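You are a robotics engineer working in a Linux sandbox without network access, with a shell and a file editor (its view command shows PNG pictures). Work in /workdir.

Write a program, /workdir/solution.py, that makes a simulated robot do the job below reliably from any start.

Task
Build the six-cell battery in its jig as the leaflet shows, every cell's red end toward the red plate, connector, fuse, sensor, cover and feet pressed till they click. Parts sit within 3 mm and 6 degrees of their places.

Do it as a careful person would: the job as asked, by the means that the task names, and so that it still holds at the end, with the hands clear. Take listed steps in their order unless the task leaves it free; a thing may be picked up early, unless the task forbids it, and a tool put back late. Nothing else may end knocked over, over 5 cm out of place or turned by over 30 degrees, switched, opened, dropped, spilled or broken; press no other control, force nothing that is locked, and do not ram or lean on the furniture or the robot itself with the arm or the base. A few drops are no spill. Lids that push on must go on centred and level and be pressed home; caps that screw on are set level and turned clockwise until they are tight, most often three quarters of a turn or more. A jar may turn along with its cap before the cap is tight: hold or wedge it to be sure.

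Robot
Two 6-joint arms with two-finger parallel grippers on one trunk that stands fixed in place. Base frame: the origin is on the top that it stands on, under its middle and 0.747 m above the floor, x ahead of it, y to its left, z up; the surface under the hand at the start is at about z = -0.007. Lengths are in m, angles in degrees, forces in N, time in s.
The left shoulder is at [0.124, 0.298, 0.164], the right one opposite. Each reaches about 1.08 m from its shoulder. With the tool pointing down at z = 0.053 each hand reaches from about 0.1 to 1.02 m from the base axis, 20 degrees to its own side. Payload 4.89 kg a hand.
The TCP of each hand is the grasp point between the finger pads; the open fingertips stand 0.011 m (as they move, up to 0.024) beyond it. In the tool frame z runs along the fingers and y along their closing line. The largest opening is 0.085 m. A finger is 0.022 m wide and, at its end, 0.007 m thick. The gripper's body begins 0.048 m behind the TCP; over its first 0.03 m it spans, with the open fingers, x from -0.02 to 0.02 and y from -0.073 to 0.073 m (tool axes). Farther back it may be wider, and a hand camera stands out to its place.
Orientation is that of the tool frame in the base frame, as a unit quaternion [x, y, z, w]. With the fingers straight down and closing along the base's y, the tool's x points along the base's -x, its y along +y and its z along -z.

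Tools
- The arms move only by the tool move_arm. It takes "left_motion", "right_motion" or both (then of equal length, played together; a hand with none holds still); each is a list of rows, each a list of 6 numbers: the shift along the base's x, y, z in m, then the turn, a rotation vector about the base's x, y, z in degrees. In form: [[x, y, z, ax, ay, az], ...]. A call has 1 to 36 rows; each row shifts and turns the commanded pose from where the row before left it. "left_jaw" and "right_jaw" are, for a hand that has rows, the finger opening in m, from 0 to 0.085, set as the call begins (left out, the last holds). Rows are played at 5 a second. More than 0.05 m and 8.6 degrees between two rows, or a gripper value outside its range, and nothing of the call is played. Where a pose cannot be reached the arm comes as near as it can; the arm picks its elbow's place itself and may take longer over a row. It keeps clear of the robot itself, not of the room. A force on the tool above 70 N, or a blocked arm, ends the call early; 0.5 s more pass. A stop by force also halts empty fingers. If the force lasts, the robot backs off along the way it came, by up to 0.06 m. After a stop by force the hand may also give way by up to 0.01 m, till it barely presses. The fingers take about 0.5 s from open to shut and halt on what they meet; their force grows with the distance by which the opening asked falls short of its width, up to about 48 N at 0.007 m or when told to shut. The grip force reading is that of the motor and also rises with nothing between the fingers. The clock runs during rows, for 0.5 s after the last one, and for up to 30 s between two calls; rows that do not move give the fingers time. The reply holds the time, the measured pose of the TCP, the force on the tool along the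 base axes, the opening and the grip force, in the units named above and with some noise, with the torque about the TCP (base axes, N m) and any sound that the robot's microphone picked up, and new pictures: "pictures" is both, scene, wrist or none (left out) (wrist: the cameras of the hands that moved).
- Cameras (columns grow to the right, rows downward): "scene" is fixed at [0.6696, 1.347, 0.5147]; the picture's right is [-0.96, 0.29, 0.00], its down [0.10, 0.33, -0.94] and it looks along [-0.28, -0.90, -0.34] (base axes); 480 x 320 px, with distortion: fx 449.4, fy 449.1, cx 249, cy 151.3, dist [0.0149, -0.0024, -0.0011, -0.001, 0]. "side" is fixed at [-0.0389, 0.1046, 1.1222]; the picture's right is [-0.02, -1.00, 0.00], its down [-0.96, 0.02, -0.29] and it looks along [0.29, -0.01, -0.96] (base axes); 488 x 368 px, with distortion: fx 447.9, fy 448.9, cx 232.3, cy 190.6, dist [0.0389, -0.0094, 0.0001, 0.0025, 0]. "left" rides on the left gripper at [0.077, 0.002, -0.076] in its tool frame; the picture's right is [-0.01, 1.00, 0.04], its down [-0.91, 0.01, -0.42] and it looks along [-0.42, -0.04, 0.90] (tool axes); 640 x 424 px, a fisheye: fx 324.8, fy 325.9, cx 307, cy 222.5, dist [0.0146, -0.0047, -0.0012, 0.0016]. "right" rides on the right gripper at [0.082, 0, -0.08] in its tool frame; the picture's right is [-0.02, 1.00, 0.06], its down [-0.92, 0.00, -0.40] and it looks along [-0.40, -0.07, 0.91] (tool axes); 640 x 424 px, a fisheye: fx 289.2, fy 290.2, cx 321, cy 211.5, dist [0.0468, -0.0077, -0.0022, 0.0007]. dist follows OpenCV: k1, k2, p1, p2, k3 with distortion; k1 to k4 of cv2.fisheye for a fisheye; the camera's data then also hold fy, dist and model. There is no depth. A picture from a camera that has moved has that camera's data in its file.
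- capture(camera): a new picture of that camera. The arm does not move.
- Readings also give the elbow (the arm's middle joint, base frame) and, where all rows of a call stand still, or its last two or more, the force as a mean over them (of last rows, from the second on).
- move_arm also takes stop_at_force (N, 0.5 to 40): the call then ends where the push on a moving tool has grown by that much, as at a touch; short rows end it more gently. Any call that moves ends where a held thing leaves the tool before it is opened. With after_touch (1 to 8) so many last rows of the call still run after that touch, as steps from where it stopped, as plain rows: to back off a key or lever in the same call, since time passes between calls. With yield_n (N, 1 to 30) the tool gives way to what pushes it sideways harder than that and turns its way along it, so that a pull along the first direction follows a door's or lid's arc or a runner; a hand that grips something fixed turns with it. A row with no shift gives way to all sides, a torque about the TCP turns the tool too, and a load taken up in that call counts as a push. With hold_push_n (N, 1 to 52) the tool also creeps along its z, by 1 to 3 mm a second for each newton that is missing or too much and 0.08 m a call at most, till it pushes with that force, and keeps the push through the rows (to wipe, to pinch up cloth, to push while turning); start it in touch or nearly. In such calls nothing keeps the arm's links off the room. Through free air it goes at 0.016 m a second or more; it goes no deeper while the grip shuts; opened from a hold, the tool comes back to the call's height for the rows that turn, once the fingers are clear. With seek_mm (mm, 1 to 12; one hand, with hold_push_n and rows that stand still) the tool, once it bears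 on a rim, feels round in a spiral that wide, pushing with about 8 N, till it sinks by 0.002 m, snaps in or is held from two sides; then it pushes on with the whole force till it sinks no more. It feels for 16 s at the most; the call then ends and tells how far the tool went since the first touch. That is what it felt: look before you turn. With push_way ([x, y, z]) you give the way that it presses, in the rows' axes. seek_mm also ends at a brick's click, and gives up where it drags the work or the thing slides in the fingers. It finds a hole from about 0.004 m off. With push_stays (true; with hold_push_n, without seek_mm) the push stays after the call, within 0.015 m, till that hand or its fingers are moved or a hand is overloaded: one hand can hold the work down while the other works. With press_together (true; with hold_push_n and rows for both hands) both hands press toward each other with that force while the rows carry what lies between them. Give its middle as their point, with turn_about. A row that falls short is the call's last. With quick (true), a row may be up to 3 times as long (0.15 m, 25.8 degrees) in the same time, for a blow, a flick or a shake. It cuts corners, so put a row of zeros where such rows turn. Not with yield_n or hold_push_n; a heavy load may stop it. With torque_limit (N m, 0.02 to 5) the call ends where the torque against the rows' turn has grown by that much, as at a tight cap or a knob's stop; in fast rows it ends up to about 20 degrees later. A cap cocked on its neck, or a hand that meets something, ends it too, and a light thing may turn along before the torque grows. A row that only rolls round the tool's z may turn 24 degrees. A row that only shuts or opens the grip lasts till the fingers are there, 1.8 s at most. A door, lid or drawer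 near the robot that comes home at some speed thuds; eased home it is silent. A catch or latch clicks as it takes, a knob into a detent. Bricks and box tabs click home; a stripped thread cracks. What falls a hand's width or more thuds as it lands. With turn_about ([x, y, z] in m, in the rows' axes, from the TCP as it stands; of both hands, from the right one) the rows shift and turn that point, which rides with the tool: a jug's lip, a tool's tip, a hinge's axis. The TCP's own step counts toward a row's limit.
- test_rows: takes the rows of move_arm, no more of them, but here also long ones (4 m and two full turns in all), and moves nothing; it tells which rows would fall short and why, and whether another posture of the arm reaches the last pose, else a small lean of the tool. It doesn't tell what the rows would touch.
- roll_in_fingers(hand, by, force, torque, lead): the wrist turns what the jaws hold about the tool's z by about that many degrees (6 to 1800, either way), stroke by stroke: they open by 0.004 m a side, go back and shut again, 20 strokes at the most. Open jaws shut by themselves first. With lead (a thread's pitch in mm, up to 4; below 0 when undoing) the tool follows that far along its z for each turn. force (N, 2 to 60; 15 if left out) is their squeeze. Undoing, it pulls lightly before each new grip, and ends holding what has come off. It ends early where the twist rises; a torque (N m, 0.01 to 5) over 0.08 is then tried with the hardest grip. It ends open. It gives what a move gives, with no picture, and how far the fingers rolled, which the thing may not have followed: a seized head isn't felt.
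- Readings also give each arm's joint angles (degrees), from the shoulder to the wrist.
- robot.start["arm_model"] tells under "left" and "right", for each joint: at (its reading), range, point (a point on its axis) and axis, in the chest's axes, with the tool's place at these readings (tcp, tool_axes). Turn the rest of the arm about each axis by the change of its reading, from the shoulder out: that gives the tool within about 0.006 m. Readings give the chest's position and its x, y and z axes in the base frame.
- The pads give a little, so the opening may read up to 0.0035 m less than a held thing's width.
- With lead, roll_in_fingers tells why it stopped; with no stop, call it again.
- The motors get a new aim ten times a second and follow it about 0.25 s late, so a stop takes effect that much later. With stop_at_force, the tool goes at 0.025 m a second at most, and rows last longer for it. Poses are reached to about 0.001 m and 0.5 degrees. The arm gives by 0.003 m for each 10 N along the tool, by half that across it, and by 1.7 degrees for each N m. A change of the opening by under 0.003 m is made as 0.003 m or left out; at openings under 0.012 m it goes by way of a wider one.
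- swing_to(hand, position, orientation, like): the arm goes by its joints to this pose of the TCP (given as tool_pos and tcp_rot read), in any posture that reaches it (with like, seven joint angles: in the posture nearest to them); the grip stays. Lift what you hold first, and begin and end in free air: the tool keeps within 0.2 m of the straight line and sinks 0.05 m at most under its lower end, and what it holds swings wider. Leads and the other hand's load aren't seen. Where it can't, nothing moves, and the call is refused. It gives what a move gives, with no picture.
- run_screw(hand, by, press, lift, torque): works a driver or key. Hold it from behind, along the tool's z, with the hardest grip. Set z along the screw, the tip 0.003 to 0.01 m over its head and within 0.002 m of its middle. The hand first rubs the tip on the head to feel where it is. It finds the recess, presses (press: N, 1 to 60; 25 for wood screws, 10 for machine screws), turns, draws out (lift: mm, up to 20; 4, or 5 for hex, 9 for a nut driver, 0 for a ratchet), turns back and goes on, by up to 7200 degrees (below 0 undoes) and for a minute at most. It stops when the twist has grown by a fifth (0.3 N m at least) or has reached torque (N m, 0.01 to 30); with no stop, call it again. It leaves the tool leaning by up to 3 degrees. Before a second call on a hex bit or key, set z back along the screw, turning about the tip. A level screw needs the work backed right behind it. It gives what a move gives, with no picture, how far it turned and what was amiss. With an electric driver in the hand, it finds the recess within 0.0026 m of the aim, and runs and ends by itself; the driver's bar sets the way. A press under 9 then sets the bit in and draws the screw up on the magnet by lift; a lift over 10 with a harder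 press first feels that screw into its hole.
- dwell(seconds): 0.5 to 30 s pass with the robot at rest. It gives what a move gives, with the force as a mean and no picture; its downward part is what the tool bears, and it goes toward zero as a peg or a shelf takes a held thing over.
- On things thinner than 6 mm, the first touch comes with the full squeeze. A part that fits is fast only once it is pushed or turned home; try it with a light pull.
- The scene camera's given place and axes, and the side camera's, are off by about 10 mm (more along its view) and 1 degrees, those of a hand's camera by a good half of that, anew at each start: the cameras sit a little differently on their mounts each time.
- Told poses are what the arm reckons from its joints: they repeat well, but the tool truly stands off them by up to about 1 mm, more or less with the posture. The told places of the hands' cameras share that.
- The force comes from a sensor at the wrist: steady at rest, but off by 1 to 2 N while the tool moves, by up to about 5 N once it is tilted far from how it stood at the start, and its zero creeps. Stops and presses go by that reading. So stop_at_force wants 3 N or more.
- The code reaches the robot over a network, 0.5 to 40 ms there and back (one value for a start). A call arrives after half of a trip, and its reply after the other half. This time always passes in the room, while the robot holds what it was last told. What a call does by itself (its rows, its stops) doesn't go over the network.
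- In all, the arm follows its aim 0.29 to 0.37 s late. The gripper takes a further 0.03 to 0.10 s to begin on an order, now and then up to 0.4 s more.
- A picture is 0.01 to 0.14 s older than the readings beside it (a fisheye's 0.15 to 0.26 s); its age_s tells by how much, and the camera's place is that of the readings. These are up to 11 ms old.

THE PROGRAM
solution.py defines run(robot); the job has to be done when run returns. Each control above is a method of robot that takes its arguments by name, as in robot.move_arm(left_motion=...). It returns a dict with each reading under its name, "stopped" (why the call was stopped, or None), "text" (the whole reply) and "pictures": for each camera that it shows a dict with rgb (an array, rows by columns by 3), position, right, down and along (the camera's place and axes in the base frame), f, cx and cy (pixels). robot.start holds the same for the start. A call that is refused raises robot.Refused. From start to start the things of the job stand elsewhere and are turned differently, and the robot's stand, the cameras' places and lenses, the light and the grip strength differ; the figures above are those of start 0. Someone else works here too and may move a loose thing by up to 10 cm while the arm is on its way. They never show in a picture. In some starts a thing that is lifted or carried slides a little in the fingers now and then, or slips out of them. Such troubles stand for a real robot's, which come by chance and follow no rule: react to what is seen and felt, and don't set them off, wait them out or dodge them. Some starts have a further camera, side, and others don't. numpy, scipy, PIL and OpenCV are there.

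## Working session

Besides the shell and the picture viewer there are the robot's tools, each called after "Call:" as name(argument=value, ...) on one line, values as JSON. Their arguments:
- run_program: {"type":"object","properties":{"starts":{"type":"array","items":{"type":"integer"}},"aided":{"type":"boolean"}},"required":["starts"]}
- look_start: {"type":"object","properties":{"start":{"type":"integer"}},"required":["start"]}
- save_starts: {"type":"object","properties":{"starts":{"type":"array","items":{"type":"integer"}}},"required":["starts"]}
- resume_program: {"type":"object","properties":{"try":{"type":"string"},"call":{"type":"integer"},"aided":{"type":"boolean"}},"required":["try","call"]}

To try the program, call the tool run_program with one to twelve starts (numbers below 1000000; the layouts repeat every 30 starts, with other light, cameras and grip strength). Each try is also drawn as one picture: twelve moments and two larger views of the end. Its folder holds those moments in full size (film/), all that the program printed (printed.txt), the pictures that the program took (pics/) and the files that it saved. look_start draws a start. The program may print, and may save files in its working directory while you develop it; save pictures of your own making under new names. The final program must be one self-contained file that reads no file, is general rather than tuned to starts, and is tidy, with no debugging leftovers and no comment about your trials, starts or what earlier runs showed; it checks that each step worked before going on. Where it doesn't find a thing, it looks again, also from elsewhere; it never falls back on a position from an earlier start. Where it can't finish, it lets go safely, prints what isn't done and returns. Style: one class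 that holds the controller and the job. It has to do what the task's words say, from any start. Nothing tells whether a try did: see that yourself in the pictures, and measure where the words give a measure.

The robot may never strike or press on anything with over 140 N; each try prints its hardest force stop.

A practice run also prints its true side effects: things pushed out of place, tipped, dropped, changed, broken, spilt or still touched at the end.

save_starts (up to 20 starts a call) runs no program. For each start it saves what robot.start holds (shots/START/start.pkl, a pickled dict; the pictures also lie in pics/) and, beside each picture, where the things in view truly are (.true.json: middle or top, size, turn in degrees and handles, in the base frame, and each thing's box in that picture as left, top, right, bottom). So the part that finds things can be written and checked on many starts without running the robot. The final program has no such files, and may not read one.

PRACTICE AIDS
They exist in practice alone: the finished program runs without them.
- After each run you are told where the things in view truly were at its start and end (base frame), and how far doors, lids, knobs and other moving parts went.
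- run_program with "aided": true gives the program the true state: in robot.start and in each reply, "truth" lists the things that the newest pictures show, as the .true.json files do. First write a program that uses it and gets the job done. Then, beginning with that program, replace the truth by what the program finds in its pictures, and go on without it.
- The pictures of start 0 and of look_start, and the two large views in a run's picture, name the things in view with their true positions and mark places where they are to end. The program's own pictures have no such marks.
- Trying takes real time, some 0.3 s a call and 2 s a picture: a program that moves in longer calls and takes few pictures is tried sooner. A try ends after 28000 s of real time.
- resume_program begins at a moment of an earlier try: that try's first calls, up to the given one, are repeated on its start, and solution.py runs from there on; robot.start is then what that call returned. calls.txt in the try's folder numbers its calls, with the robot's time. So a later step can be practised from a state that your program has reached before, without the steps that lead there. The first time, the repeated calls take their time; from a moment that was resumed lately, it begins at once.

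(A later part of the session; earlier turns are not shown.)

```bash
cd /workdir && cat src/d_vis.py src/f_bench.py
```

```text
# ---------------------------------------------------------------- cameras and model fitting

def project(view, points, camera=None):
    """Fisheye pixels of points in the base frame."""
    camera = view.camera if camera is None else camera
    local = (points - camera[:3, 3]) @ camera[:3, :3]
    radius = np.sqrt(local[..., 0] ** 2 + local[..., 1] ** 2) + 1e-12
    angle = np.minimum(np.arctan2(radius, local[..., 2]), 1.6)
    square, k = angle * angle, view.distortion
    bent = angle * (1 + square * (k[0] + square * (k[1] + square * (k[2] + square * k[3]))))
    return local[..., :2] * (bent / radius)[..., None] * view.focal + view.centre


def sight_lines(view, pixels):
    """Unit rays through pixels, in the camera's axes."""
    plain = (pixels - view.centre) / view.focal
    bent = np.linalg.norm(plain, axis=-1) + 1e-12
    angle, k = bent, view.distortion
    for _ in range(8):
        square = angle * angle
        angle = bent / (1 + square * (k[0] + square * (k[1] + square * (k[2] + square * k[3]))))
    return np.concatenate([plain * (np.sin(angle) / bent)[..., None], np.cos(angle)[..., None]], -1)


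def sample(image, pixels, mode=cv2.INTER_LINEAR):
    """The image's values at pixels of any shape; zero outside it."""
    flat = pixels.reshape(-1, 2)
    grid = np.zeros((len(flat) // 1024 + 1, 1024, 2), np.float32)
    grid.reshape(-1, 2)[:len(flat)] = flat
    values = cv2.remap(image, grid, None, mode).reshape((-1,) + image.shape[2:])
    return values[:len(flat)].reshape(pixels.shape[:-1] + image.shape[2:])


def altered(record, **changes):
    return Record(**{**vars(record), **changes})


def blank_out(view, corners, margin):
    """Marks the pixels behind a convex body as hidden."""
    starts, ends = (corners[each] for each in np.triu_indices(len(corners), 1))
    points = corners if len(corners) > 24 else np.linspace(starts, ends, 9).reshape(-1, 3)
    points = points[unit(points - view.camera[:3, 3]) @ view.camera[:3, 2] > 0.15]
    if len(points) > 2:
        hull = cv2.convexHull(project(view, points).round().astype(np.int32))
        cv2.fillConvexPoly(view.clear, hull, 0)
        cv2.polylines(view.clear, [hull], True, 0, 2 * margin + 1)


def frame_view(view, mount, margin=2):
    """Sets a view's camera pose and marks the pixels that are lit and not taken up by the robot."""
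    view.camera = view.told @ mount
    circle = np.linalg.norm(project(view, turn(EY, 63) @ EZ, pose()) - view.centre)
    view.lit = cv2.circle(np.zeros(view.image.shape[:2], np.uint8), tuple(map(int, view.centre)), int(circle), 1, -1)
    view.lit = np.pad(view.lit[4:-4, 4:-4], 4)
    view.clear = view.lit.copy()
    for _, corners in gripper_solids(view.opening):
        blank_out(view, placed(view.tool, corners * MM), margin)
    points, radii = robot_balls(view.hand, view.tool, view.other)
    ranges = np.linalg.norm(points - view.camera[:3, 3], axis=1)
    ahead = (points - view.camera[:3, 3]) @ view.camera[:3, 2] > 0.1 * ranges
    for pixel, share in zip(project(view, points[ahead]), (radii / ranges)[ahead]):
        cv2.circle(view.clear, tuple(map(int, pixel)), int(1.05 * view.focal[0] * np.arcsin(min(share, 0.7))), 0, -1)
    return view


def visible_edges(model, eye):
    """Which edge pieces face an eye that is given in the model's frame."""
    first, second = dot(eye - model.middles, model.firsts) > 0, dot(eye - model.middles, model.seconds) > 0
    return np.where(model.smooth, first != second, first | second)


def hidden_by(model, eye, points):
    """Which points the model hides from an eye, all in the model's frame."""
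    rays = eye - points
    starts = points + 0.15 * MM * unit(rays)
    hidden = np.zeros(len(points), bool)
    for planes in model.planes:
        height, rate = starts @ planes[:, :3].T + planes[:, 3] + 1e-6, rays @ planes[:, :3].T + 1e-15
        enter = np.where(rate < 0, -height / rate, 0).max(1)
        leave = np.where(rate > 0, -height / rate, 1).min(1)
        hidden |= enter < leave
    return hidden


def edges_in_sight(view, camera, model, frame, blockers=()):
    """Middles and spans, in the model's frame, of the edge pieces that a view shows."""
    eye = placed(np.linalg.inv(frame), camera[:3, 3])
    keep = visible_edges(model, eye)
    middles, spans = model.middles[keep], model.spans[keep]
    keep = np.abs(dot(unit(spans), unit(eye - middles))) < 0.95
    if len(model.planes) > 1:
        keep &= ~hidden_by(model, eye, middles)
    for other, other_frame in blockers:
        back = inverse(other_frame)
        keep &= ~hidden_by(other, placed(back, camera[:3, 3]), placed(back @ frame, middles))
    keep &= sample(view.clear, project(view, placed(frame, middles), camera)) > 0
    return middles[keep], spans[keep]


def measure_edges(view, camera, middles, spans, window):
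    """Finds the picture's edge near each piece: its plane of sight, strength and offset in pixels."""
    centre = project(view, middles, camera)
    run = project(view, middles + spans / 2, camera) - project(view, middles - spans / 2, camera)
    across = unit(run[:, ::-1] * [-1, 1])
    offsets = np.arange(-window - 2, window + 2.1, 0.5)
    pixels = (centre[:, None, None] + np.linspace(-0.4, 0.4, 5)[:, None, None] * run[:, None, None]
              + offsets[:, None] * across[:, None, None])
    profile = sample(view.image, pixels, cv2.INTER_CUBIC).mean(1)
    slope = 2 * np.linalg.norm(ndimage.gaussian_filter1d(profile, 1.0, axis=1, order=1), axis=2)
    before, here, after = slope[:, :-2], slope[:, 1:-1], slope[:, 2:]
    peaks = (here > before) & (here >= after) & (np.abs(offsets[1:-1]) <= window)
    merit = peaks * np.sqrt(np.maximum(here - 1.0, 0)) * np.exp(-0.8 * (offsets[1:-1] / window) ** 2)
    best = np.arange(len(merit)), merit.argmax(1)
    offset = offsets[1:-1][best[1]] + 0.25 * (before - after)[best] / np.minimum((before - 2 * here + after)[best], -1e-6)
    strength = np.where(merit[best] > 0, np.clip((here[best] - 1.5) / 4.0, 0, 1), 0)
    offset = np.where(strength > 0, offset, 0)
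    found = centre + offset[:, None] * across
    return unit(np.cross(sight_lines(view, found - unit(run)), sight_lines(view, found + unit(run)))), strength, offset


def fit_edges(scene, spread, windows, start=None):
    """Fits parameters so that models lie on the pictures' edges.

    scene(parameters) lists (view, camera pose, model, model pose, things in front), and
    spread says how far each parameter is expected to lie from zero.  Returns the
    parameters and, for each entry, the share of its edges that the picture bears out.
    """
    spread = np.asarray(spread, float)
    values = np.zeros(len(spread)) if start is None else np.array(start, float)

    def observe(window):
        found = []
        for view, camera, model, frame, blockers in scene(values):
            middles, spans = edges_in_sight(view, camera, model, frame, blockers)
            found.append((middles,) + measure_edges(view, camera, placed(frame, middles), spans @ frame[:3, :3].T, window))
        return found

    def misses(trial, found):
        return np.concatenate([dot(unit(placed(inverse(camera) @ frame, middles)), planes) * view.focal[0]
                               for (view, camera, _, frame, _), (middles, planes, _, _) in zip(scene(trial), found)])

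    for window in windows:
        found = observe(window)
        miss, strength = misses(values, found), np.concatenate([each[2] for each in found])
        slopes = np.array([(misses(values + step, found) - miss) / 0.01 for step in 0.01 * np.eye(len(values))]).T
        step = np.zeros(len(values))
        for softness in (1.0, 0.5, 0.25, 0.2):
            weight = strength / (1 + ((miss + slopes @ step) / (softness * window)) ** 2)
            normal = slopes.T @ (slopes * weight[:, None]) + np.diag(spread ** -2)
            step = -np.linalg.solve(normal, slopes.T @ (weight * miss) + values / spread ** 2)
        values = values + step
    support = [np.sum(strength * np.exp(-offset ** 2)) / (len(strength) + 1) for _, _, strength, offset in observe(2.5)]
    return values, np.array(support)


# ---------------------------------------------------------------- telling parts from the bench

TABLE, TRAY, JIG, PLINTH = 1, 2, 3, 4
GROUND_SPREAD = {TABLE: (0.05, 0.2, 0.13), TRAY: (0.025, 0.13, 0.05), JIG: (0.07, 0.18, 0.1), PLINTH: (0.05, 0.2, 0.15)}


def greenness(image):
    return (image[..., 1] - image[..., 0]) / (image[..., 1] + image[..., 0] + 5)


def likeness(name, shades, light=1.0):
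    """How well hue, saturation and brightness agree with a named colour, from 0 to 1."""
    hue, latitude, dullest, richest, darkest, brightest = COLOURS[name]
    hues, saturations, values = shades[..., 0], shades[..., 1], shades[..., 2] / light
    misfit = (np.maximum(np.abs(wrapped(hues - hue)) - latitude, 0) / 7) ** 2
    misfit += ((saturations - np.clip(saturations, dullest, richest)) / (0.05 + 0.12 * dullest)) ** 2
    misfit += (np.log(values / np.clip(values, darkest, brightest)) / 0.28) ** 2
    return np.exp(-misfit / 2)


def usual_colour(image, region):
    """The smooth colour of a region, continued beyond it."""
    small = cv2.resize(np.dstack([image * region[..., None], region.astype(np.float32)]), None,
                       fx=0.25, fy=0.25, interpolation=cv2.INTER_AREA)
    filled = small + 0.01 * cv2.GaussianBlur(small, (0, 0), 5) + 1e-6 * np.r_[np.median(image[region][::7], 0), 1]
    smooth = cv2.medianBlur((filled[..., :3] / filled[..., 3:] + 0.49).astype(np.uint8), 27)
    return cv2.resize(smooth.astype(np.float32), region.shape[::-1])


def weigh_pixels(view, balance, paint, busy):
    """Works out each pixel's colour, how unlike the bare bench it is, and the run of the edges."""
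    image = cv2.GaussianBlur(view.image, (0, 0), 0.8)
    view.shades = cv2.cvtColor(image * balance + 4, cv2.COLOR_RGB2HSV)
    bleached = (image.max(-1) > 220) & (view.shades[..., 1] < 0.17) | (image.min(-1) > 220)
    view.shades[bleached, :2] = COLOURS["cream"][0], 0.11
    green, value, plain = greenness(image * balance), view.shades[..., 2], (view.clear > 0) & ~busy
    view.bench = paint > 0
    table = value[plain & (paint == TABLE)]
    value /= 2.2 * np.median(table) if len(table) > 500 else np.percentile(value, 90)
    view.odd = np.zeros_like(value)
    white = np.percentile(np.r_[value[plain & (paint == TRAY)], 1], 80)
    for ground, typical in ((TABLE, green > 0.04), (TRAY, (value > 0.68 * white) & (view.shades[..., 1] < 0.2)),
                            (JIG, green < -0.04), (PLINTH, (value < 0.6) & (view.shades[..., 1] < 0.25))):
        here = paint == ground
        region = here & plain & typical
        if region.sum() > 30:
            change = np.log((image[here] + 6) / (usual_colour(image, region)[here] + 6))
            tint, darker, lighter = GROUND_SPREAD[ground]
            light = change.mean(1)
            misfit = (change.std(1) / tint) ** 2 + (light / np.where(light < 0, darker, lighter)) ** 2
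            view.odd[here] = np.clip((misfit - 1.5) / 5, 0, 1)
    vivid = np.max([likeness(name, view.shades[busy]) for name in ("blue", "yellow")], 0) ** 4
    view.odd[busy] *= np.where(paint[busy] == TRAY, np.clip(-20 * green[busy] - 0.5, vivid, 1), vivid)
    view.sure = np.where(busy, view.odd, 1)
    across, down = (cv2.Sobel(image, -1, *order) / (8 * np.sqrt(image + 20)) for order in ((1, 0), (0, 1)))
    energy = dot(across, across) + dot(down, down)
    view.grain = np.dstack([dot(across, across) - dot(down, down), 2 * dot(across, down)])
    view.grain /= (cv2.dilate(energy, np.ones((3, 3))) + 0.06)[..., None]


def discount(view, model, frame):
    """Takes the pixels that a fitted part accounts for as no sign of anything else."""
    rest = altered(view, clear=np.ones_like(view.clear))
    blank_out(rest, placed(frame, CORNERS * model.half if len(model.bodies) > 2 else model.corners), 2)
    here = rest.clear == 0
    view.odd[here] *= 1 - np.max([likeness(name, view.shades[here], light) for name in model.colours for light in (SIDE_LIGHT, 1)], 0)
    view.sure[here] = np.maximum(view.odd[here], 0.25)


def pose_scores(model, frames, views):
    """For a stack of poses: the evidence for the model there, and its share of the most there could be."""
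    evidence, most, weights = np.zeros(len(frames)), 1e-9, 1e-9
    some = np.random.default_rng(0).permutation(len(model.middles))[:200]
    lengths = np.linalg.norm(model.spans[some], axis=1) / MM * len(model.middles) / len(some)
    for view in views:
        eyes = ((view.camera[:3, 3] - frames[:, :3, 3])[:, None] @ frames[:, :3, :3])[:, 0]
        slants = unit(eyes) @ model.normals.T
        owner, index = np.nonzero(slants > 0.05)
        pixels = project(view, placed(frames, model.points)[owner, index])
        tones = (model.tones + 2 * (frames[:, 2, :3] @ model.normals.T > 0.7))[owner, index]
        faces = owner, model.patch * slants[owner, index], sample(view.clear, pixels), np.choose(tones, sample(view.marks, pixels).T)
        first, second = (eyes @ normals[some].T > dot(normals, model.middles)[some] for normals in (model.firsts, model.seconds))
        owner, index = np.nonzero(np.where(model.smooth[some], first != second, first | second))
        pixels, ahead = (project(view, placed(frames, points[some])[owner, index])
                         for points in (model.middles, model.middles + 0.1 * model.spans))
        (u, v), grain = unit(ahead - pixels).T, sample(view.grain, pixels)
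        edges = (owner, lengths[index] * np.where((first != second)[owner, index], 3, 1.2), grain[:, 2],
                 (grain[:, 0] * (v * v - u * u) - 2 * grain[:, 1] * u * v - 0.25) / 0.75)
        weight = 1 / np.median(dot(eyes, eyes))
        weights += weight
        for owner, area, seen, agreement in (faces, edges):
            evidence += weight * np.bincount(owner, area * seen * agreement, len(frames))
            most += weight * np.bincount(owner, area * (0.3 + 0.7 * seen), len(frames))
    return evidence / weights, evidence / most


def marked(view, model, spot, others):
    """A cut-out of a view round a spot, scored for the model's two colours, with other parts left out."""
    view = altered(view, clear=view.clear.copy())
    for other, frame in others:
        blank_out(view, placed(frame, other.corners if len(other.bodies) < 3 else CORNERS * other.half), 0)
    pixels = project(view, spot + CORNERS * (model.half.max() * np.array([1.2, 1.2, 0]) + 0.025))
    (x0, y0), (x1, y1) = np.clip([pixels.min(0), pixels.max(0)], [[0], [2]], np.array(view.clear.shape[::-1]) - [[2], [0]]).astype(int)
    image, shades, odd, sure, clear, grain = (each[y0:y1, x0:x1] for each in (
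        view.image, view.shades, view.odd, view.sure, view.clear, view.grain))
    tones = [likeness(name, shades, light) * np.maximum(0.7 + 1.1 * odd, 1.3 * (name == "paper")) - 0.7 - 0.1 * sure
             for light in (SIDE_LIGHT, 1.0) for name in model.colours]
    return altered(view, image=image, clear=clear, centre=view.centre - (x0, y0), marks=np.float32(np.dstack(tones)),
                   grain=np.float32(np.dstack([grain, clear * (0.2 + 0.8 * sure)])))


def lettering(sign, frame, view):
    """How strongly a patch on a part is patterned in a view; nothing where it can't be seen."""
    points, normal = placed(frame, sign[0]), frame[:3, :3] @ sign[1]
    pixels = project(view, points)
    if unit(view.camera[:3, 3] - points[0]) @ normal < 0.25 or sample(view.clear, pixels).min() == 0:
        return 0.0
    return np.log(sample(view.image, pixels) + 25).std(0).mean()

    # ------------------------------------------------------------ the bench

    def learn_camera(self, views):
        """Notes one camera's place on its hand, its rays, and its colour cast as the fingers show it."""
        hand, (rows, columns) = views[0].hand, views[0].clear.shape
        lenses = np.array([inverse(view.tool) @ view.told for view in views])
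        self.lens[hand] = pose(lenses[:, :3, 3].mean(0), Rotation.from_matrix(lenses[:, :3, :3]).mean().as_matrix())
        self.rays[hand] = sight_lines(views[0], np.dstack(np.meshgrid(range(columns), range(rows)))).astype(np.float32)
        knuckle = lattice(10, (48, 62), (-45, -32), 1.5) * MM
        greys = [np.median(sample(cv2.blur(view.image, (3, 3)), project(view, placed(view.tool, knuckle * [1, side, 1]))), 0)
                 for view in views for side in (1, -1)]
        self.balance[hand] = np.float32(np.median([(grey[1] + 1) / (grey + 1) for grey in greys], 0) * [1, 1, 0.96])

    def top_view(self, views, feature, height):
        """The mean of a per-pixel feature over the bench, with one cell to two millimetres."""
        spots = MAP_CORNER + 2 * MM * np.dstack(np.meshgrid(range(MAP_SHAPE[1] // 2), range(MAP_SHAPE[0] // 2)))
        spots = np.dstack([spots, np.full(spots.shape[:2], height)])
        total, weights = np.zeros((2,) + spots.shape[:2], np.float32)
        for view in views:
            x, y = np.maximum((view.camera[:2, 3] - MAP_CORNER - 0.4) / (2 * MM), 0).astype(int)
            near = np.s_[y:y + 400, x:x + 400]
            pixels = project(view, spots[near])
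            weight = unit(spots[near] - view.camera[:3, 3])[..., 2] ** 8 * sample(view.clear, pixels)
            total[near] += weight * sample(np.float32(feature(view)), pixels)
            weights[near] += weight
        return total / (weights + 1e-3), spots

    @staticmethod
    def find_slab(chart, spots, allowed, half, headings):
        """The pose of the rectangle that stands out most from its surroundings in a top view."""
        reach = np.arange(-int(half[0] * 0.7), int(half[0] * 0.7) + 1)
        offsets = 2.0 * np.dstack(np.meshgrid(reach, reach))
        found = []
        for way in headings:
            spans = np.abs(offsets @ turn(EZ, way)[:2, :2])
            template = np.float32(2.0 * (spans < half).all(-1) - (spans < half + 18).all(-1))
            match = np.where(allowed, cv2.filter2D(chart, -1, template), -np.inf)
            found.append((match.max(), pose(spots.reshape(-1, 3)[match.argmax()], turn(EZ, way))))
        return max(found, key=lambda each: each[0])[1]

    def green_only(self, view):
        """The view with nothing in it but the outline of the green table top."""
        green = np.clip(greenness(cv2.blur(view.image, (3, 3)) * self.balance[view.hand]), 0.01, 0.09)
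        return altered(view, image=cv2.merge([2000 * green] * 3))

    def spot_jig(self, views):
        def ruddy(view):
            red, green, blue = cv2.split(view.image * self.balance[view.hand])
            return 2.0 * ((red > 1.13 * green) & (red > 1.2 * blue)) - 1

        chart, spots = self.top_view(views, ruddy, 0.005)
        allowed = (np.abs(spots[..., 0] - 0.33) < 0.2) & (np.abs(spots[..., 1]) < 0.45)
        return self.find_slab(chart, spots, allowed, JIG_HALF, range(-126, -53, 3))

    def calibrate(self, views, guess):
        """Finds both camera mounts, the kit's scale, and where each arm reckons the jig to be."""
        jig, pads = jig_model(), pad_model()
        slab = build_model([("orange", block(*JIG_HALF, (-9, 0)))], piece=7)
        slab.smooth[:] = True
        hands = {hand: [view for view in views if view.hand == hand] for hand in SIDE}
        fingers = [altered(own[0], image=np.mean([view.image for view in own], 0), clear=own[0].lit, told=self.lens[hand])
                   for hand, own in hands.items()]
        near = [view for view in views if np.linalg.norm((view.told - guess)[:2, 3]) < 0.3
                and len(edges_in_sight(view, view.camera, jig, guess)[0]) > 80]

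        def unpack(values):
            steps = dict(zip(SIDE, values[:24].reshape(2, 12)))
            return ({hand: nudged(pose(), step[:6]) for hand, step in steps.items()},
                    {hand: nudged(guess, step[6:]) for hand, step in steps.items()}, 1 + values[24] / 100)

        def scene(shown, model, close_ups):
            def entries(values):
                mounts, frames, scale = unpack(values)
                return ([(view, view.told @ mounts[view.hand], model, scaled(frames[view.hand], scale), ()) for view in shown]
                        + [(view, view.told @ mounts[view.hand], pads, pose(), ()) for view in close_ups])
            return entries

        spread = [7, 7, 7, 1, 1, 1, 10, 10, 10, 0.2, 0.2, 3] * 2 + [8]
        values, _ = fit_edges(scene([self.green_only(view) for view in near], slab, []), spread, (28, 20, 12, 6))
        values, _ = fit_edges(scene(near, jig, []), spread, (4, 3), values)
        values, support = fit_edges(scene(near, jig, fingers * 10), spread, (5, 4, 3, 2, 2), values)
        if min(np.median(support[:len(near)]), *support[-2:]) < 0.35:
            return False
        self.mount, frames, self.scale = unpack(values)
        middle = np.mean(list(frames.values()), 0)
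        self.jig = pose(middle[:3, 3], turn(EZ, heading(middle[:3, 0])))
        self.level = self.jig[2, 3] - JIG_HEIGHT
        for hand in SIDE:
            self.offset[hand] = (self.jig - frames[hand])[:3, 3]
            self.aim[hand] = shifted(self.aim[hand], self.offset[hand])
            for view in hands[hand]:
                view.told, view.tool = shifted(np.array([view.told, view.tool]), self.offset[hand])
                frame_view(view, self.mount[hand])
        return True

    def map_bench(self, views):
        """Finds the table, the trays and the leaflet round the jig, and maps their heights and colours."""
        bench = shifted(self.jig, -JIG_HEIGHT * EZ)
        outlines = [self.green_only(view) for view in views]
        chart, spots = self.top_view(outlines, lambda view: 1 - 2.0 * (view.image[..., 0] > 100), self.level)
        local = placed(inverse(bench), spots)

        def fitted(model, guess, shown, spread, windows):
            def frame(values):
                return scaled(nudged(guess, np.r_[values[:2], 0, 0, 0, values[2]]), 1 + values[3] / 100)
            shown = [view for view in shown if np.linalg.norm((view.camera - guess)[:2, 3]) < 0.38]
            return frame(fit_edges(lambda values: [(view, view.camera, model, frame(values), ()) for view in shown], spread, windows)[0])

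        behind = (np.abs(local[..., 0]) < 0.25) & (np.abs(local[..., 1] - 0.29) < 0.08)
        stand = self.find_slab(chart, spots, behind, np.array([204, 85]), heading(bench[:3, 0]) + np.arange(-12, 13, 3))
        leaflet = leaflet_model()
        stand = fitted(leaflet, stand @ pose(-0.085 * EY), outlines, (10, 10, 2, 4), (16, 10, 5, 3))
        fixtures = [(JIG, jig_model(), scaled(shifted(bench, JIG_HEIGHT * EZ), self.scale)), (0, leaflet, scaled(stand, 1.02))]
        for hand, size in (("left", 1.0), ("right", self.scale)):
            tray, guess = tray_model(hand), scaled(bench @ pose((-0.315 * SIDE[hand], 0.035, TRAY_HEIGHT)), size)
            fixtures.append((TRAY, tray, fitted(tray, guess, views, (3, 3, 0.1, 0.1), (6, 4, 2))))
        table = build_model([("green", block(640, (-380, 425), (-30, 0)))], piece=100)
        plinth = build_model([("black", block(103, 94, (-12, 0)))], piece=100)
        self.ground = np.full(MAP_SHAPE, self.level, np.float32)
        self.paint, self.fussy = np.zeros((2,) + MAP_SHAPE, np.uint8)
        self.surface = self.ground - MM
        for paint, model, frame in [(TABLE, table, bench)] + fixtures + [(PLINTH, plinth, pose(BASE[hand] * [1, 1, 0])) for hand in SIDE]:
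            before = self.surface.copy()
            stamp(self.surface, model, frame if paint != PLINTH else shifted(frame, max(0, self.level + MM / 4) * EZ))
            self.paint[self.surface > before] = paint
            if paint != PLINTH:
                stamp(self.ground, model, frame)
        for centre, radius in ((BASE["left"], 86), (BASE["right"], 86), (np.zeros(3), 60)):
            cv2.circle(self.paint, ((centre[:2] - MAP_CORNER) / MM).round().astype(int), radius, 0, -1)
        details = [placed(fixtures[0][2], outline(*JIG_LABEL, 0) * MM), placed(bench, outline((595, 630), (370, 405), 0) * MM)]
        details += [placed(frame, (outline((-5, 5), (-5, 5), 0) + corner * (model.half / MM - 7.3)) * MM)
                    for paint, model, frame in fixtures if paint for corner in CORNERS[1::2]]
        for rim in details:
            cv2.fillConvexPoly(self.fussy, ((rim[:, :2] - MAP_CORNER) / MM).round().astype(np.int32), 1)
        upright = pose(stand[:3, 3], unit(stand[:3, :3]))
        self.boxes = [(upright @ pose(axes=turn(EX, 60.7)) @ pose((0, 0.15, -0.04)), np.array([0.22, 0.16, 0.045]))] + surroundings(bench)
        self.kinds, self.jig_shape = part_kinds(self.scale), jig_model(self.scale)

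    def read(self, view):
        """Prepares a view for finding parts, by tracing its rays down to the bare bench."""
        rays, eye = self.rays[view.hand] @ np.float32(view.camera[:3, :3].T), view.camera[:3, 3]
        slope = rays[..., :2] / np.minimum(rays[..., 2:], -0.2)

        def met(chart, height):
            return cv2.remap(chart, np.float32((eye[:2] - MAP_CORNER) / MM) + slope * np.float32((height - eye[2]) / MM), None, cv2.INTER_NEAREST)

        heights = np.full(view.clear.shape, self.level, np.float32)
        for height in self.level + MM * np.r_[1.5:15:2, 20:280:12]:
            if height < eye[2]:
                heights[met(self.surface, height) > height] = height
        paint = met(self.paint, heights[..., None])
        steps = cv2.morphologyEx(heights + paint, cv2.MORPH_GRADIENT, np.ones((2, 2))) > MM
        weigh_pixels(view, self.balance[view.hand], paint, widened(met(self.fussy, heights[..., None]) | steps, 2) > 0)
        for part in self.parts:
            if part.seat is not None:
                discount(view, part.kind.model, part.frame)
        return view

    def get_bearings(self):
        """Surveys the bench, calibrates on the jig, and maps the bench and the parts on it."""
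        views = []
        for attempt in range(3):
            views += self.survey(9 * attempt, SURVEY[:5])
            for hand in SIDE:
                self.learn_camera([view for view in views if view.hand == hand])
            guess = self.spot_jig(views)
            self.boxes = [(guess @ pose((0, 0.39, 0)), np.array([0.32, 0.2, 0.31]))] + surroundings(guess)
            for hand in (self.hand, OTHER[self.hand]):
                views += self.sweep(hand, SURVEY[5:], 9 * attempt)
                for side, slant, distance in ((180, 24, 0.2), (180, 3, 0.17), (90, 14, 0.19), (-90, 14, 0.19), (-30, 28, 0.2)):
                    with contextlib.suppress(RuntimeError):
                        views.append(self.look(guess[:3, 3], SIDE[hand] * side + 25 * attempt, slant, distance, [hand]))
            if self.calibrate(views, guess):
                self.map_bench(views)
                self.take_stock([self.read(view) for view in views])
                return
        raise RuntimeError("the jig wasn't found")
```

```bash
cd /workdir && cat src/g_find.py tail.py rv.py; for s in 43 47 49 42; do tail -3 runs/015_start$s/printed.txt; tail -2 runs/015_start$s/log.txt; done; nproc; free -g
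```

```text
    # ------------------------------------------------------------ finding parts

    def settled(self, model, frames):
        """The poses, raised or lowered till the model touches the bare bench."""
        points = placed(frames, np.vstack([model.corners, model.points]))
        return shifted(frames, (under(self.ground, points) - points[..., 2]).max(-1)[..., None] * EZ)

    def cut_outs(self, kind, spot, views, skip=None):
        """Up to three near views of a spot from different sides, marked for a kind of part."""
        points = np.vstack([spot + CORNERS * kind.model.half.max() * [0.6, 0.6, 0], [spot] * 4])
        rays = np.array([view.camera[:3, 3] - spot for view in views])
        worth = np.array([sample(view.clear, project(view, points)).mean() ** 3 for view in views]) * rays[:, 2] / dot(rays, rays) ** 1.5
        others = [(part.kind.model, part.frame) for part in self.parts
                  if part is not skip and part.seat is None and np.linalg.norm(part.frame[:3, 3] - spot) < 0.3]
        chosen = []
        while len(chosen) < 3 and worth.max() > 0:
            chosen.append(marked(views[worth.argmax()], kind.model, spot, others))
            worth *= np.minimum(np.linalg.norm(unit(rays) - unit(rays[worth.argmax()]), axis=1), 0.7)
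        return chosen

    def search(self, kind, spot, views):
        """The likeliest resting pose of a part near a spot, with its evidence and share."""
        model, size = kind.model, kind.model.half.max()

        def frames(values, rest):
            axes = turn(values[:, 2:3] * EZ) @ turn(values[:, 3:] @ [EX, EY]) @ rest
            return self.settled(model, pose(spot + values[:, :2] @ [EX, EY], axes))

        found = []
        for rest in kind.rests:
            half, stride = np.abs(rest) @ model.half, 0.002 + size / 12
            values = self.chance.uniform(-1, 1, (int(100 + 6000 * size), 5)) * np.r_[0.8 * half[:2], 180, 0, 0]
            values[:, :2] = (turn(values[:, 2:3] * EZ)[:, :2, :2] @ values[:, :2, None])[..., 0]
            noise = np.r_[stride, stride, 75 * stride / size, np.minimum(0.14 / half[1::-1], 5)]
            for step in np.geomspace(1, 0.0004 / stride, int(6 + 110 * size)):
                trials = frames(values, rest)
                merit, share = pose_scores(model, trials, views)
                if step < 0.7 and share.max() < 0:
                    break
                merit -= np.abs(merit).max() * 0.015 * trials[:, 2, 3] / MM
                best = values[np.argsort(-merit)[:int(4 + 12 * step)]]
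                change = self.chance.normal(0, step * noise, (80, 5)) * (self.chance.random((80, 5)) < 0.7)
                change[::5, 2] += 180
                values = np.vstack([best, self.chance.choice(best, 80) + change])
            leaning, level = frames(values[0] * np.array([[1, 1, 1, 1, 1], [1, 1, 1, 0, 0]]), rest)
            flat = np.ptp(under(self.ground, placed(level, 0.6 * model.points))) < MM
            for flip in pose(axes=np.array([flip for flip in kind.flips if (rest @ flip)[2, 2] > -0.7])):
                found.append((self.refine(model, leaning @ flip, views)[0], 0.8 if flat else 1))
                if flat:
                    found.append((self.refine(model, self.settled(model, level @ flip), views, SLIDING)[0], 1))
        poses, priors = map(np.array, zip(*found))
        evidence, share = pose_scores(model, poses, views)
        best = np.argmax(evidence * priors)
        return Record(kind=kind, frame=poses[best], evidence=evidence[best], share=share[best], seat=None)

    @staticmethod
    def refine(model, frame, views, spread=(3, 3, 0.7, 2, 2, 5), windows=(4, 3, 2), blockers=()):
        """The pose with the model's edges drawn onto those of the views, and how well they agree."""
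        step, support = fit_edges(lambda values: [(view, view.camera, model, nudged(frame, values), blockers) for view in views],
                                  spread, windows)
        return nudged(frame, step), support.mean()

    def sightings(self, kind, views, count, skip=None):
        """Searches the spots where the views show a kind's colour; the likeliest come first."""
        def hint(view):
            like = np.maximum(likeness(kind.colour, view.shades), likeness(kind.colour, view.shades, SIDE_LIGHT))
            return like * np.maximum(view.odd, 0.7 * dot(view.grain, view.grain) * view.sure * view.bench)

        chart, spots = self.top_view(views, hint, self.level + 0.01)
        taken = np.full(MAP_SHAPE, -1, np.float32)
        for part in self.parts:
            if part is not skip and part.seat is None:
                stamp(taken, part.kind.model, part.frame)
        chart[widened(taken[::2, ::2], 4) > -1] = 0
        size = kind.model.half.max()
        chart = cv2.GaussianBlur(chart, (0, 0), min(size / (5 * MM), 5))
        peaks = np.flatnonzero((chart == widened(chart, int(6 + 150 * size))) & (chart > 0.06 * chart.max() + 0.005))
        peaks = peaks[np.argsort(-chart.flat[peaks])[:count]]
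        return [self.search(kind, spot, self.cut_outs(kind, spot, views, skip)) for spot in spots.reshape(-1, 3)[peaks]]

    def missing(self, name):
        return len(self.kinds[name].seats) - sum(part.kind.name == name for part in self.parts)

    def take_stock(self, views, faintest=0.12):
        """Adds the missing parts that the views show; where kinds compete for a spot the better fit wins."""
        for names, least in ((("cover", "shell"), 0.2), (("cell",), 0.25), (("plus plate", "fuse", "sensor"), 0.3),
                             (self.kinds, 0.33), (self.kinds, faintest)):
            found = [part for name in names if self.missing(name)
                     for part in self.sightings(self.kinds[name], views, self.missing(name) + int(2 / least)) if part.share > 0.12]
            rivals = []
            for part in sorted(found, key=lambda part: -part.evidence):
                group = next((group for group in rivals if overlap(part, group[0])), None)
                if group:
                    group.append(part)
                else:
                    rivals.append([part])
            wanted = [name for name in names for _ in range(self.missing(name))]
            picks = [[next((part for part in group if part.kind.name == name), None) for group in rivals] for name in wanted]
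            merits = np.array([[part.share * part.evidence / group[0].evidence if part else 0
                                for part, group in zip(row, rivals)] for row in picks], ndmin=2)
            self.parts += [picks[row][column] for row, column in zip(*linear_sum_assignment(-merits)) if merits[row, column] > least]

    def find_again(self, part, spot):
        """Forgets where a part was, and looks for it round a spot."""
        self.parts = [other for other in self.parts if other is not part]
        first = self.look(spot, None, 12, 0.29)
        second = self.look(spot, heading(spot - first.camera[:3, 3]) + 70, 22, 0.29)
        self.take_stock([self.read(first), self.read(second)], 0.25)

    def fetch(self, name):
        """The nearest loose part of a kind; the bench is searched anew if none is known."""
        for shift in (0, 11, None):
            loose = [part for part in self.parts if part.kind.name == name and part.seat is None]
            if loose:
                return min(loose, key=lambda part: np.linalg.norm(part.frame[:3, 3] - BASE[self.hand]))
            if shift is not None:
                self.take_stock([self.read(view) for view in self.survey(shift)])
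        raise RuntimeError(f"no {name} was found")

    def examine(self, part):
        """Pins a loose part down, and which way round it lies, from close views on both its long sides."""
        kind, spot = part.kind, part.frame[:3, 3]
        side = heading(part.frame[:3, 0]) + 90
        side += 180 * (abs(wrapped(side - heading(self.aim[self.hand][:3, 0]))) > 90)
        views = [self.read(self.look(spot, side + way, 38 if kind.sign else 28, 0.145 + 0.4 * kind.model.half[0])) for way in (0, 180)]
        views = self.cut_outs(kind, spot, views, part)
        found = self.search(kind, spot, views)
        if found.share < 0.12:
            self.find_again(part, spot)
            raise RuntimeError(f"the {kind.name} wasn't where it had been seen")
        part.frame = found.frame
        if kind.sign:
            flips = [found.frame @ pose(axes=flip) for flip in kind.flips]
            marks = [max(lettering(kind.sign, flip @ pose(axes=twin), view) for twin in kind.twins for view in views) for flip in flips]
            part.frame = self.refine(kind.model, flips[np.argmax(marks)], views, SLIDING)[0]

    def confirm(self, part, view):
        """Corrects a part's pose from the hand that is about to take it."""
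        kind, spot = part.kind, part.frame[:3, 3]
        views = self.cut_outs(kind, spot, [view], part)
        frame, support = self.refine(kind.model, part.frame, views, SLIDING, (6, 4, 3, 2))
        if not views or support < 0.25 or pose_scores(kind.model, frame[None], views)[1][0] < 0.08:
            self.find_again(part, spot)
            raise RuntimeError(f"the {kind.name} has moved")
        part.frame = frame


# ---- development tail
import pickle, time, traceback, sys, glob
np.set_printoptions(precision=1, suppress=True, linewidth=200)
_LOG = open('log.txt', 'w'); _T0 = time.time(); _S = Record(n=0, t=0.0, views=0, truth={}, B=None)
import re
def L(*a): print('%d %.0fs' % (_S.n, _S.t), re.sub(r'\.(?=[ \]])', '', re.sub(r'\s+', ' ', ' '.join(map(str, a)))).replace('[ ', '[').replace(' ]', ']'), file=_LOG, flush=True)
_print = print
def print(*a, **k):
    if 'file' in k: return _print(*a, **k)
    L('!!', *a); _print(*a)
class Spy:
    def __init__(s, r): s.r = r; s.start = r.start; s.Refused = r.Refused
    def __getattr__(s, name):
        def call(*a, **k):
            r = getattr(s.r, name)(*a, **k); _S.n += 1; _S.t = r.get('time', _S.t)
            if r.get('truth') and r.get('pictures'): _S.truth = r['truth']
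            if name == 'test_rows':
                if 'fall short' in r['text']: L('  test', r['text'][:260])
            else:
                h = 'left' if 'left_motion' in k else 'right'
                why = str(r['stopped'] or '').replace('the force on the tool changed by as much as was asked', 'TOUCH').split('; the commanded')[0].split('hand): ')[-1]
                extra = {x: r[x] for x in r if not x.startswith(('left', 'right', 'chest', 'stop')) and x not in ('text', 'time', 'pictures', 'truth') and r[x]}
                if extra or why not in ('', 'TOUCH') or 'hold_push_n' in k or (h + '_jaw' in k and not np.any(k[h + '_motion'])) or np.linalg.norm(r[h + '_contact_force']) > 8:
                    L('    ', h[0], ' '.join('%s %g' % (x[-6:], round(v, 4)) for x, v in k.items() if isinstance(v, (int, float))), np.array(r[h + '_tool_pos']) * 1000, 'F', np.array(r[h + '_contact_force']).round(), 'open %.1f/%.0f' % (r[h + '_opening'] * 1000, r[h + '_grasp_force']), why, extra or '')
            return r
        return call
def _true(name, frame):
    c = [t for t in _S.truth if name in t['name']]
    if not c: return ''
    t = min(c, key=lambda t: np.linalg.norm(frame[:3, 3] - t['centre']))
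    return 'est-true %s yaw %.0f tilt %s' % ((frame[:3, 3] - t['centre']) * 1000, wrapped(heading(frame[:3, 0]) - t['yaw']), t['tilt'])
def _d(a, b): return np.r_[(b - a)[:3, 3] * 1000, turn_between(a, b)]
def _wrap(name):
    def deco(f):
        old = getattr(BatteryBuilder, name); setattr(BatteryBuilder, name, lambda B, *a, **k: f(B, lambda: old(B, *a, **k), *a)); return f
    return deco
def _state(B):
    d = {k: v for k, v in vars(B).items() if k not in ('robot', 'reply') + _BIG}
    d['parts'] = [altered(p, kind=p.kind.name, views=[]) for p in B.parts]
    if B.load: d['load'] = altered(B.load, part=[p is B.load.part for p in B.parts].index(True))
    return d
_BIG = ('ground', 'paint', 'fussy', 'surface', 'rays', 'kinds', 'jig_shape')
@_wrap('picture')
def _(B, f, *a):
    v = f(); _S.views += 1; fr = sys._getframe(); names = []
    while fr: names.append(fr.f_code.co_name); fr = fr.f_back
    tag = [n for n in names if hasattr(BatteryBuilder, n) and n not in ('picture', 'look')][0]
    w = altered(v, png=cv2.imencode('.png', v.image.astype(np.uint8))[1], tag=tag, n=_S.n, truth=_S.truth, state=_state(B)); del w.image, w.lit, w.clear
    with open('views.bin', 'ab') as o: pickle.dump(w, o)
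    return v
@_wrap('get_bearings')
def _(B, f):
    f(); import zlib; open('big.bin', 'wb').write(zlib.compress(pickle.dumps({k: getattr(B, k) for k in _BIG[:5]}), 1))
    L('scale %.4f level %.1f' % (B.scale, B.level * 1000), 'jig', B.jig[:3, 3] * 1000, '%.1f' % heading(B.jig[:3, 0]), 'offset', B.offset['left'] * 1000)
@_wrap('take_stock')
def _(B, f, *a):
    n = len(B.parts); f(); L('stock', '; '.join('%s %s %.2f' % (p.kind.name[:5], (p.frame[:2, 3] * 1000).astype(int), p.share) for p in B.parts[n:]), 'MISSING', [k for k in B.kinds if B.missing(k)])
@_wrap('advance')
def _(B, f, part, *a):
    pickle.dump(_state(B), open('state_%d.pkl' % _S.n, 'wb')); L('==', part.kind.name, part.frame[:3, 3] * 1000, 'wall %.0f' % (time.time() - _T0)); return f()
@_wrap('examine')
def _(B, f, part, *a):
    f(); L('  examined up', part.frame[2, :3], _true(part.kind.name, part.frame))
@_wrap('confirm')
def _(B, f, part, *a):
    o = part.frame; f(); L('  confirmed', _d(o, part.frame), _true(part.kind.name, part.frame))
@_wrap('pick')
def _(B, f, p):
    L('  plan', p.hand, 'seat', p.seat, 'w %.0f/%.0f' % (p.width * 1000, p.opening * 1000), 'tilt %.0f>%.0f' % tuple(np.degrees(np.arccos(-min(1, max(-1, (x @ p.grasp)[2, 2])))) for x in (p.part.frame, p.goal)), 'tip', placed(p.grasp, tip_reach(p.width) * EZ) * 1000, p.goal[:3, 3] * 1000); return f()
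@_wrap('sight_load')
def _(B, f, v, *a):
    o = B.load.held; r = f(); L('  load', _d(o, B.load.held), 'sup', r and round(r, 2), _true(B.load.part.kind.name, v.tool @ B.load.held)); return r
@_wrap('sight_jig')
def _(B, f, *a):
    r = f(); s = B.fitted('shell'); L('  jig', _d(B.jig, r @ B.jig), 'shell', _d(B.jig, s[0].frame)[[0, 1, 5]] if s else ''); return r
@_wrap('lower')
def _(B, f, goal, *a):
    r = f(); L('  lower', r if r is None else '%.1f' % (r * 1000), 'err', _d(goal, B.tool(B.hand))[:3]); return r
def run(robot):
    B = _S.B = BatteryBuilder(Spy(robot))
    if RESUME:
        import zlib, shutil
        d = glob.glob('/workdir/runs/%s*' % RESUME[0])[0]; _S.n = RESUME[1]; shutil.copy(d + '/big.bin', '.')
        vars(B).update(pickle.load(open(d + '/state_%d.pkl' % RESUME[1], 'rb'))); vars(B).update(pickle.loads(zlib.decompress(open(d + '/big.bin', 'rb').read())))
        B.kinds, B.jig_shape = part_kinds(B.scale), jig_model(B.scale)
        for p in B.parts: p.kind = B.kinds[p.kind]
        B.get_bearings = lambda: None
    try: (globals().get('probe') or BatteryBuilder.build)(B)
    except Exception as e: L('EXC', repr(e), [(f.name, f.lineno) for f in traceback.extract_tb(e.__traceback__) if f.name not in ('_', '<lambda>')]); _print('EXC', repr(e))
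    T = robot.capture(camera='scene').get('truth') or []; T = T + [t for t in _S.truth if all(np.linalg.norm(np.subtract(t['centre'], u['centre'])) > .003 for u in T)]
    sh = [t for t in T if 'shell' in t['name']]
    if sh and hasattr(B, 'kinds'):
        F = pose(sh[0]['centre'], turn(EZ, sh[0]['yaw'])); out = ['shell %s' % _d(shifted(B.jig, B.kinds['shell'].model.half[2] * EZ), F)[[0, 1, 2, 5]]]
        for n, k in list(B.kinds.items())[1:]:
            for t in [t for t in T if n in t['name']]:
                p = placed(inverse(F), t['centre']); d = min((p - s[:3, 3] for s in k.seats), key=np.linalg.norm)
                out.append('%s %s y%.0f t%s' % (n[:5], d * 1000, wrapped(t['yaw'] - sh[0]['yaw']), t['tilt']))
        L('FINAL', '; '.join(out))
    L('done wall %.0f cpu %.0f' % (time.time() - _T0, time.process_time()))
"""replay helpers for runs with views.bin"""
from dev import *
import zlib
def rdir(run): return sorted(glob.glob('/workdir/runs/%s*'%run))[0]
def rviews(run):
    out=[]
    with open(rdir(run)+'/views.bin','rb') as f:
        while True:
            try: out.append(pickle.load(f))
            except EOFError: return out
_K={}
def builder(run,v):
    B=BatteryBuilder.__new__(BatteryBuilder); st=pickle.loads(pickle.dumps(v.state if hasattr(v,'state') else v)); vars(B).update(st)
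    if run not in _K: _K.clear(); _K[run]=dict(pickle.loads(zlib.decompress(open(rdir(run)+'/big.bin','rb').read())),kinds=part_kinds(B.scale),jig_shape=jig_model(B.scale))
    vars(B).update(_K[run])
    for p in B.parts: p.kind=B.kinds[p.kind]
    if B.load: B.load.part=B.parts[B.load.part]
    return B
def tnear(v,name,p):
    c=[t for t in v.truth if name in t['name']]
    return min(c,key=lambda t:np.linalg.norm(p-np.array(t['centre']))) if c else None
def sheet(ims,cols,name):
    h=max(i.shape[0] for i in ims); w=max(i.shape[1] for i in ims); ims=[np.pad(i,((0,h-i.shape[0]+2),(0,w-i.shape[1]+2),(0,0))) for i in ims]
    ims+=[ims[0]*0]*(-len(ims)%cols); cv2.imwrite('/workdir/v/%s.png'%name,np.vstack([np.hstack(ims[k:k+cols]) for k in range(0,len(ims),cols)]))
54 79s  l ft_jaw 0.085 [307.8 -107.7 108.5] F [0 1 0] open 85.3/0 {'head pan, tilt': [-16.7, 68.1]}
56 81s  l ft_jaw 0.085 [337.6 -110.1 115.8] F [-1 0 -2] open 85.3/0 {'head pan, tilt': [-16.7, 68.1]}
54 79s  l ft_jaw 0.085 [240.4 -90.5 109.9] F [0 0 0] open 85.3/0 {'head pan, tilt': [-3.7, 65.0]}
56 81s  l ft_jaw 0.085 [275.1 -93.5 117.8] F [-0 1 -0] open 85.3/0 {'head pan, tilt': [-3.7, 65.0]}
2
               total        used        free      shared  buff/cache   available
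Mem:               3           0           3           0           0           3
Swap:              0           0           0
```

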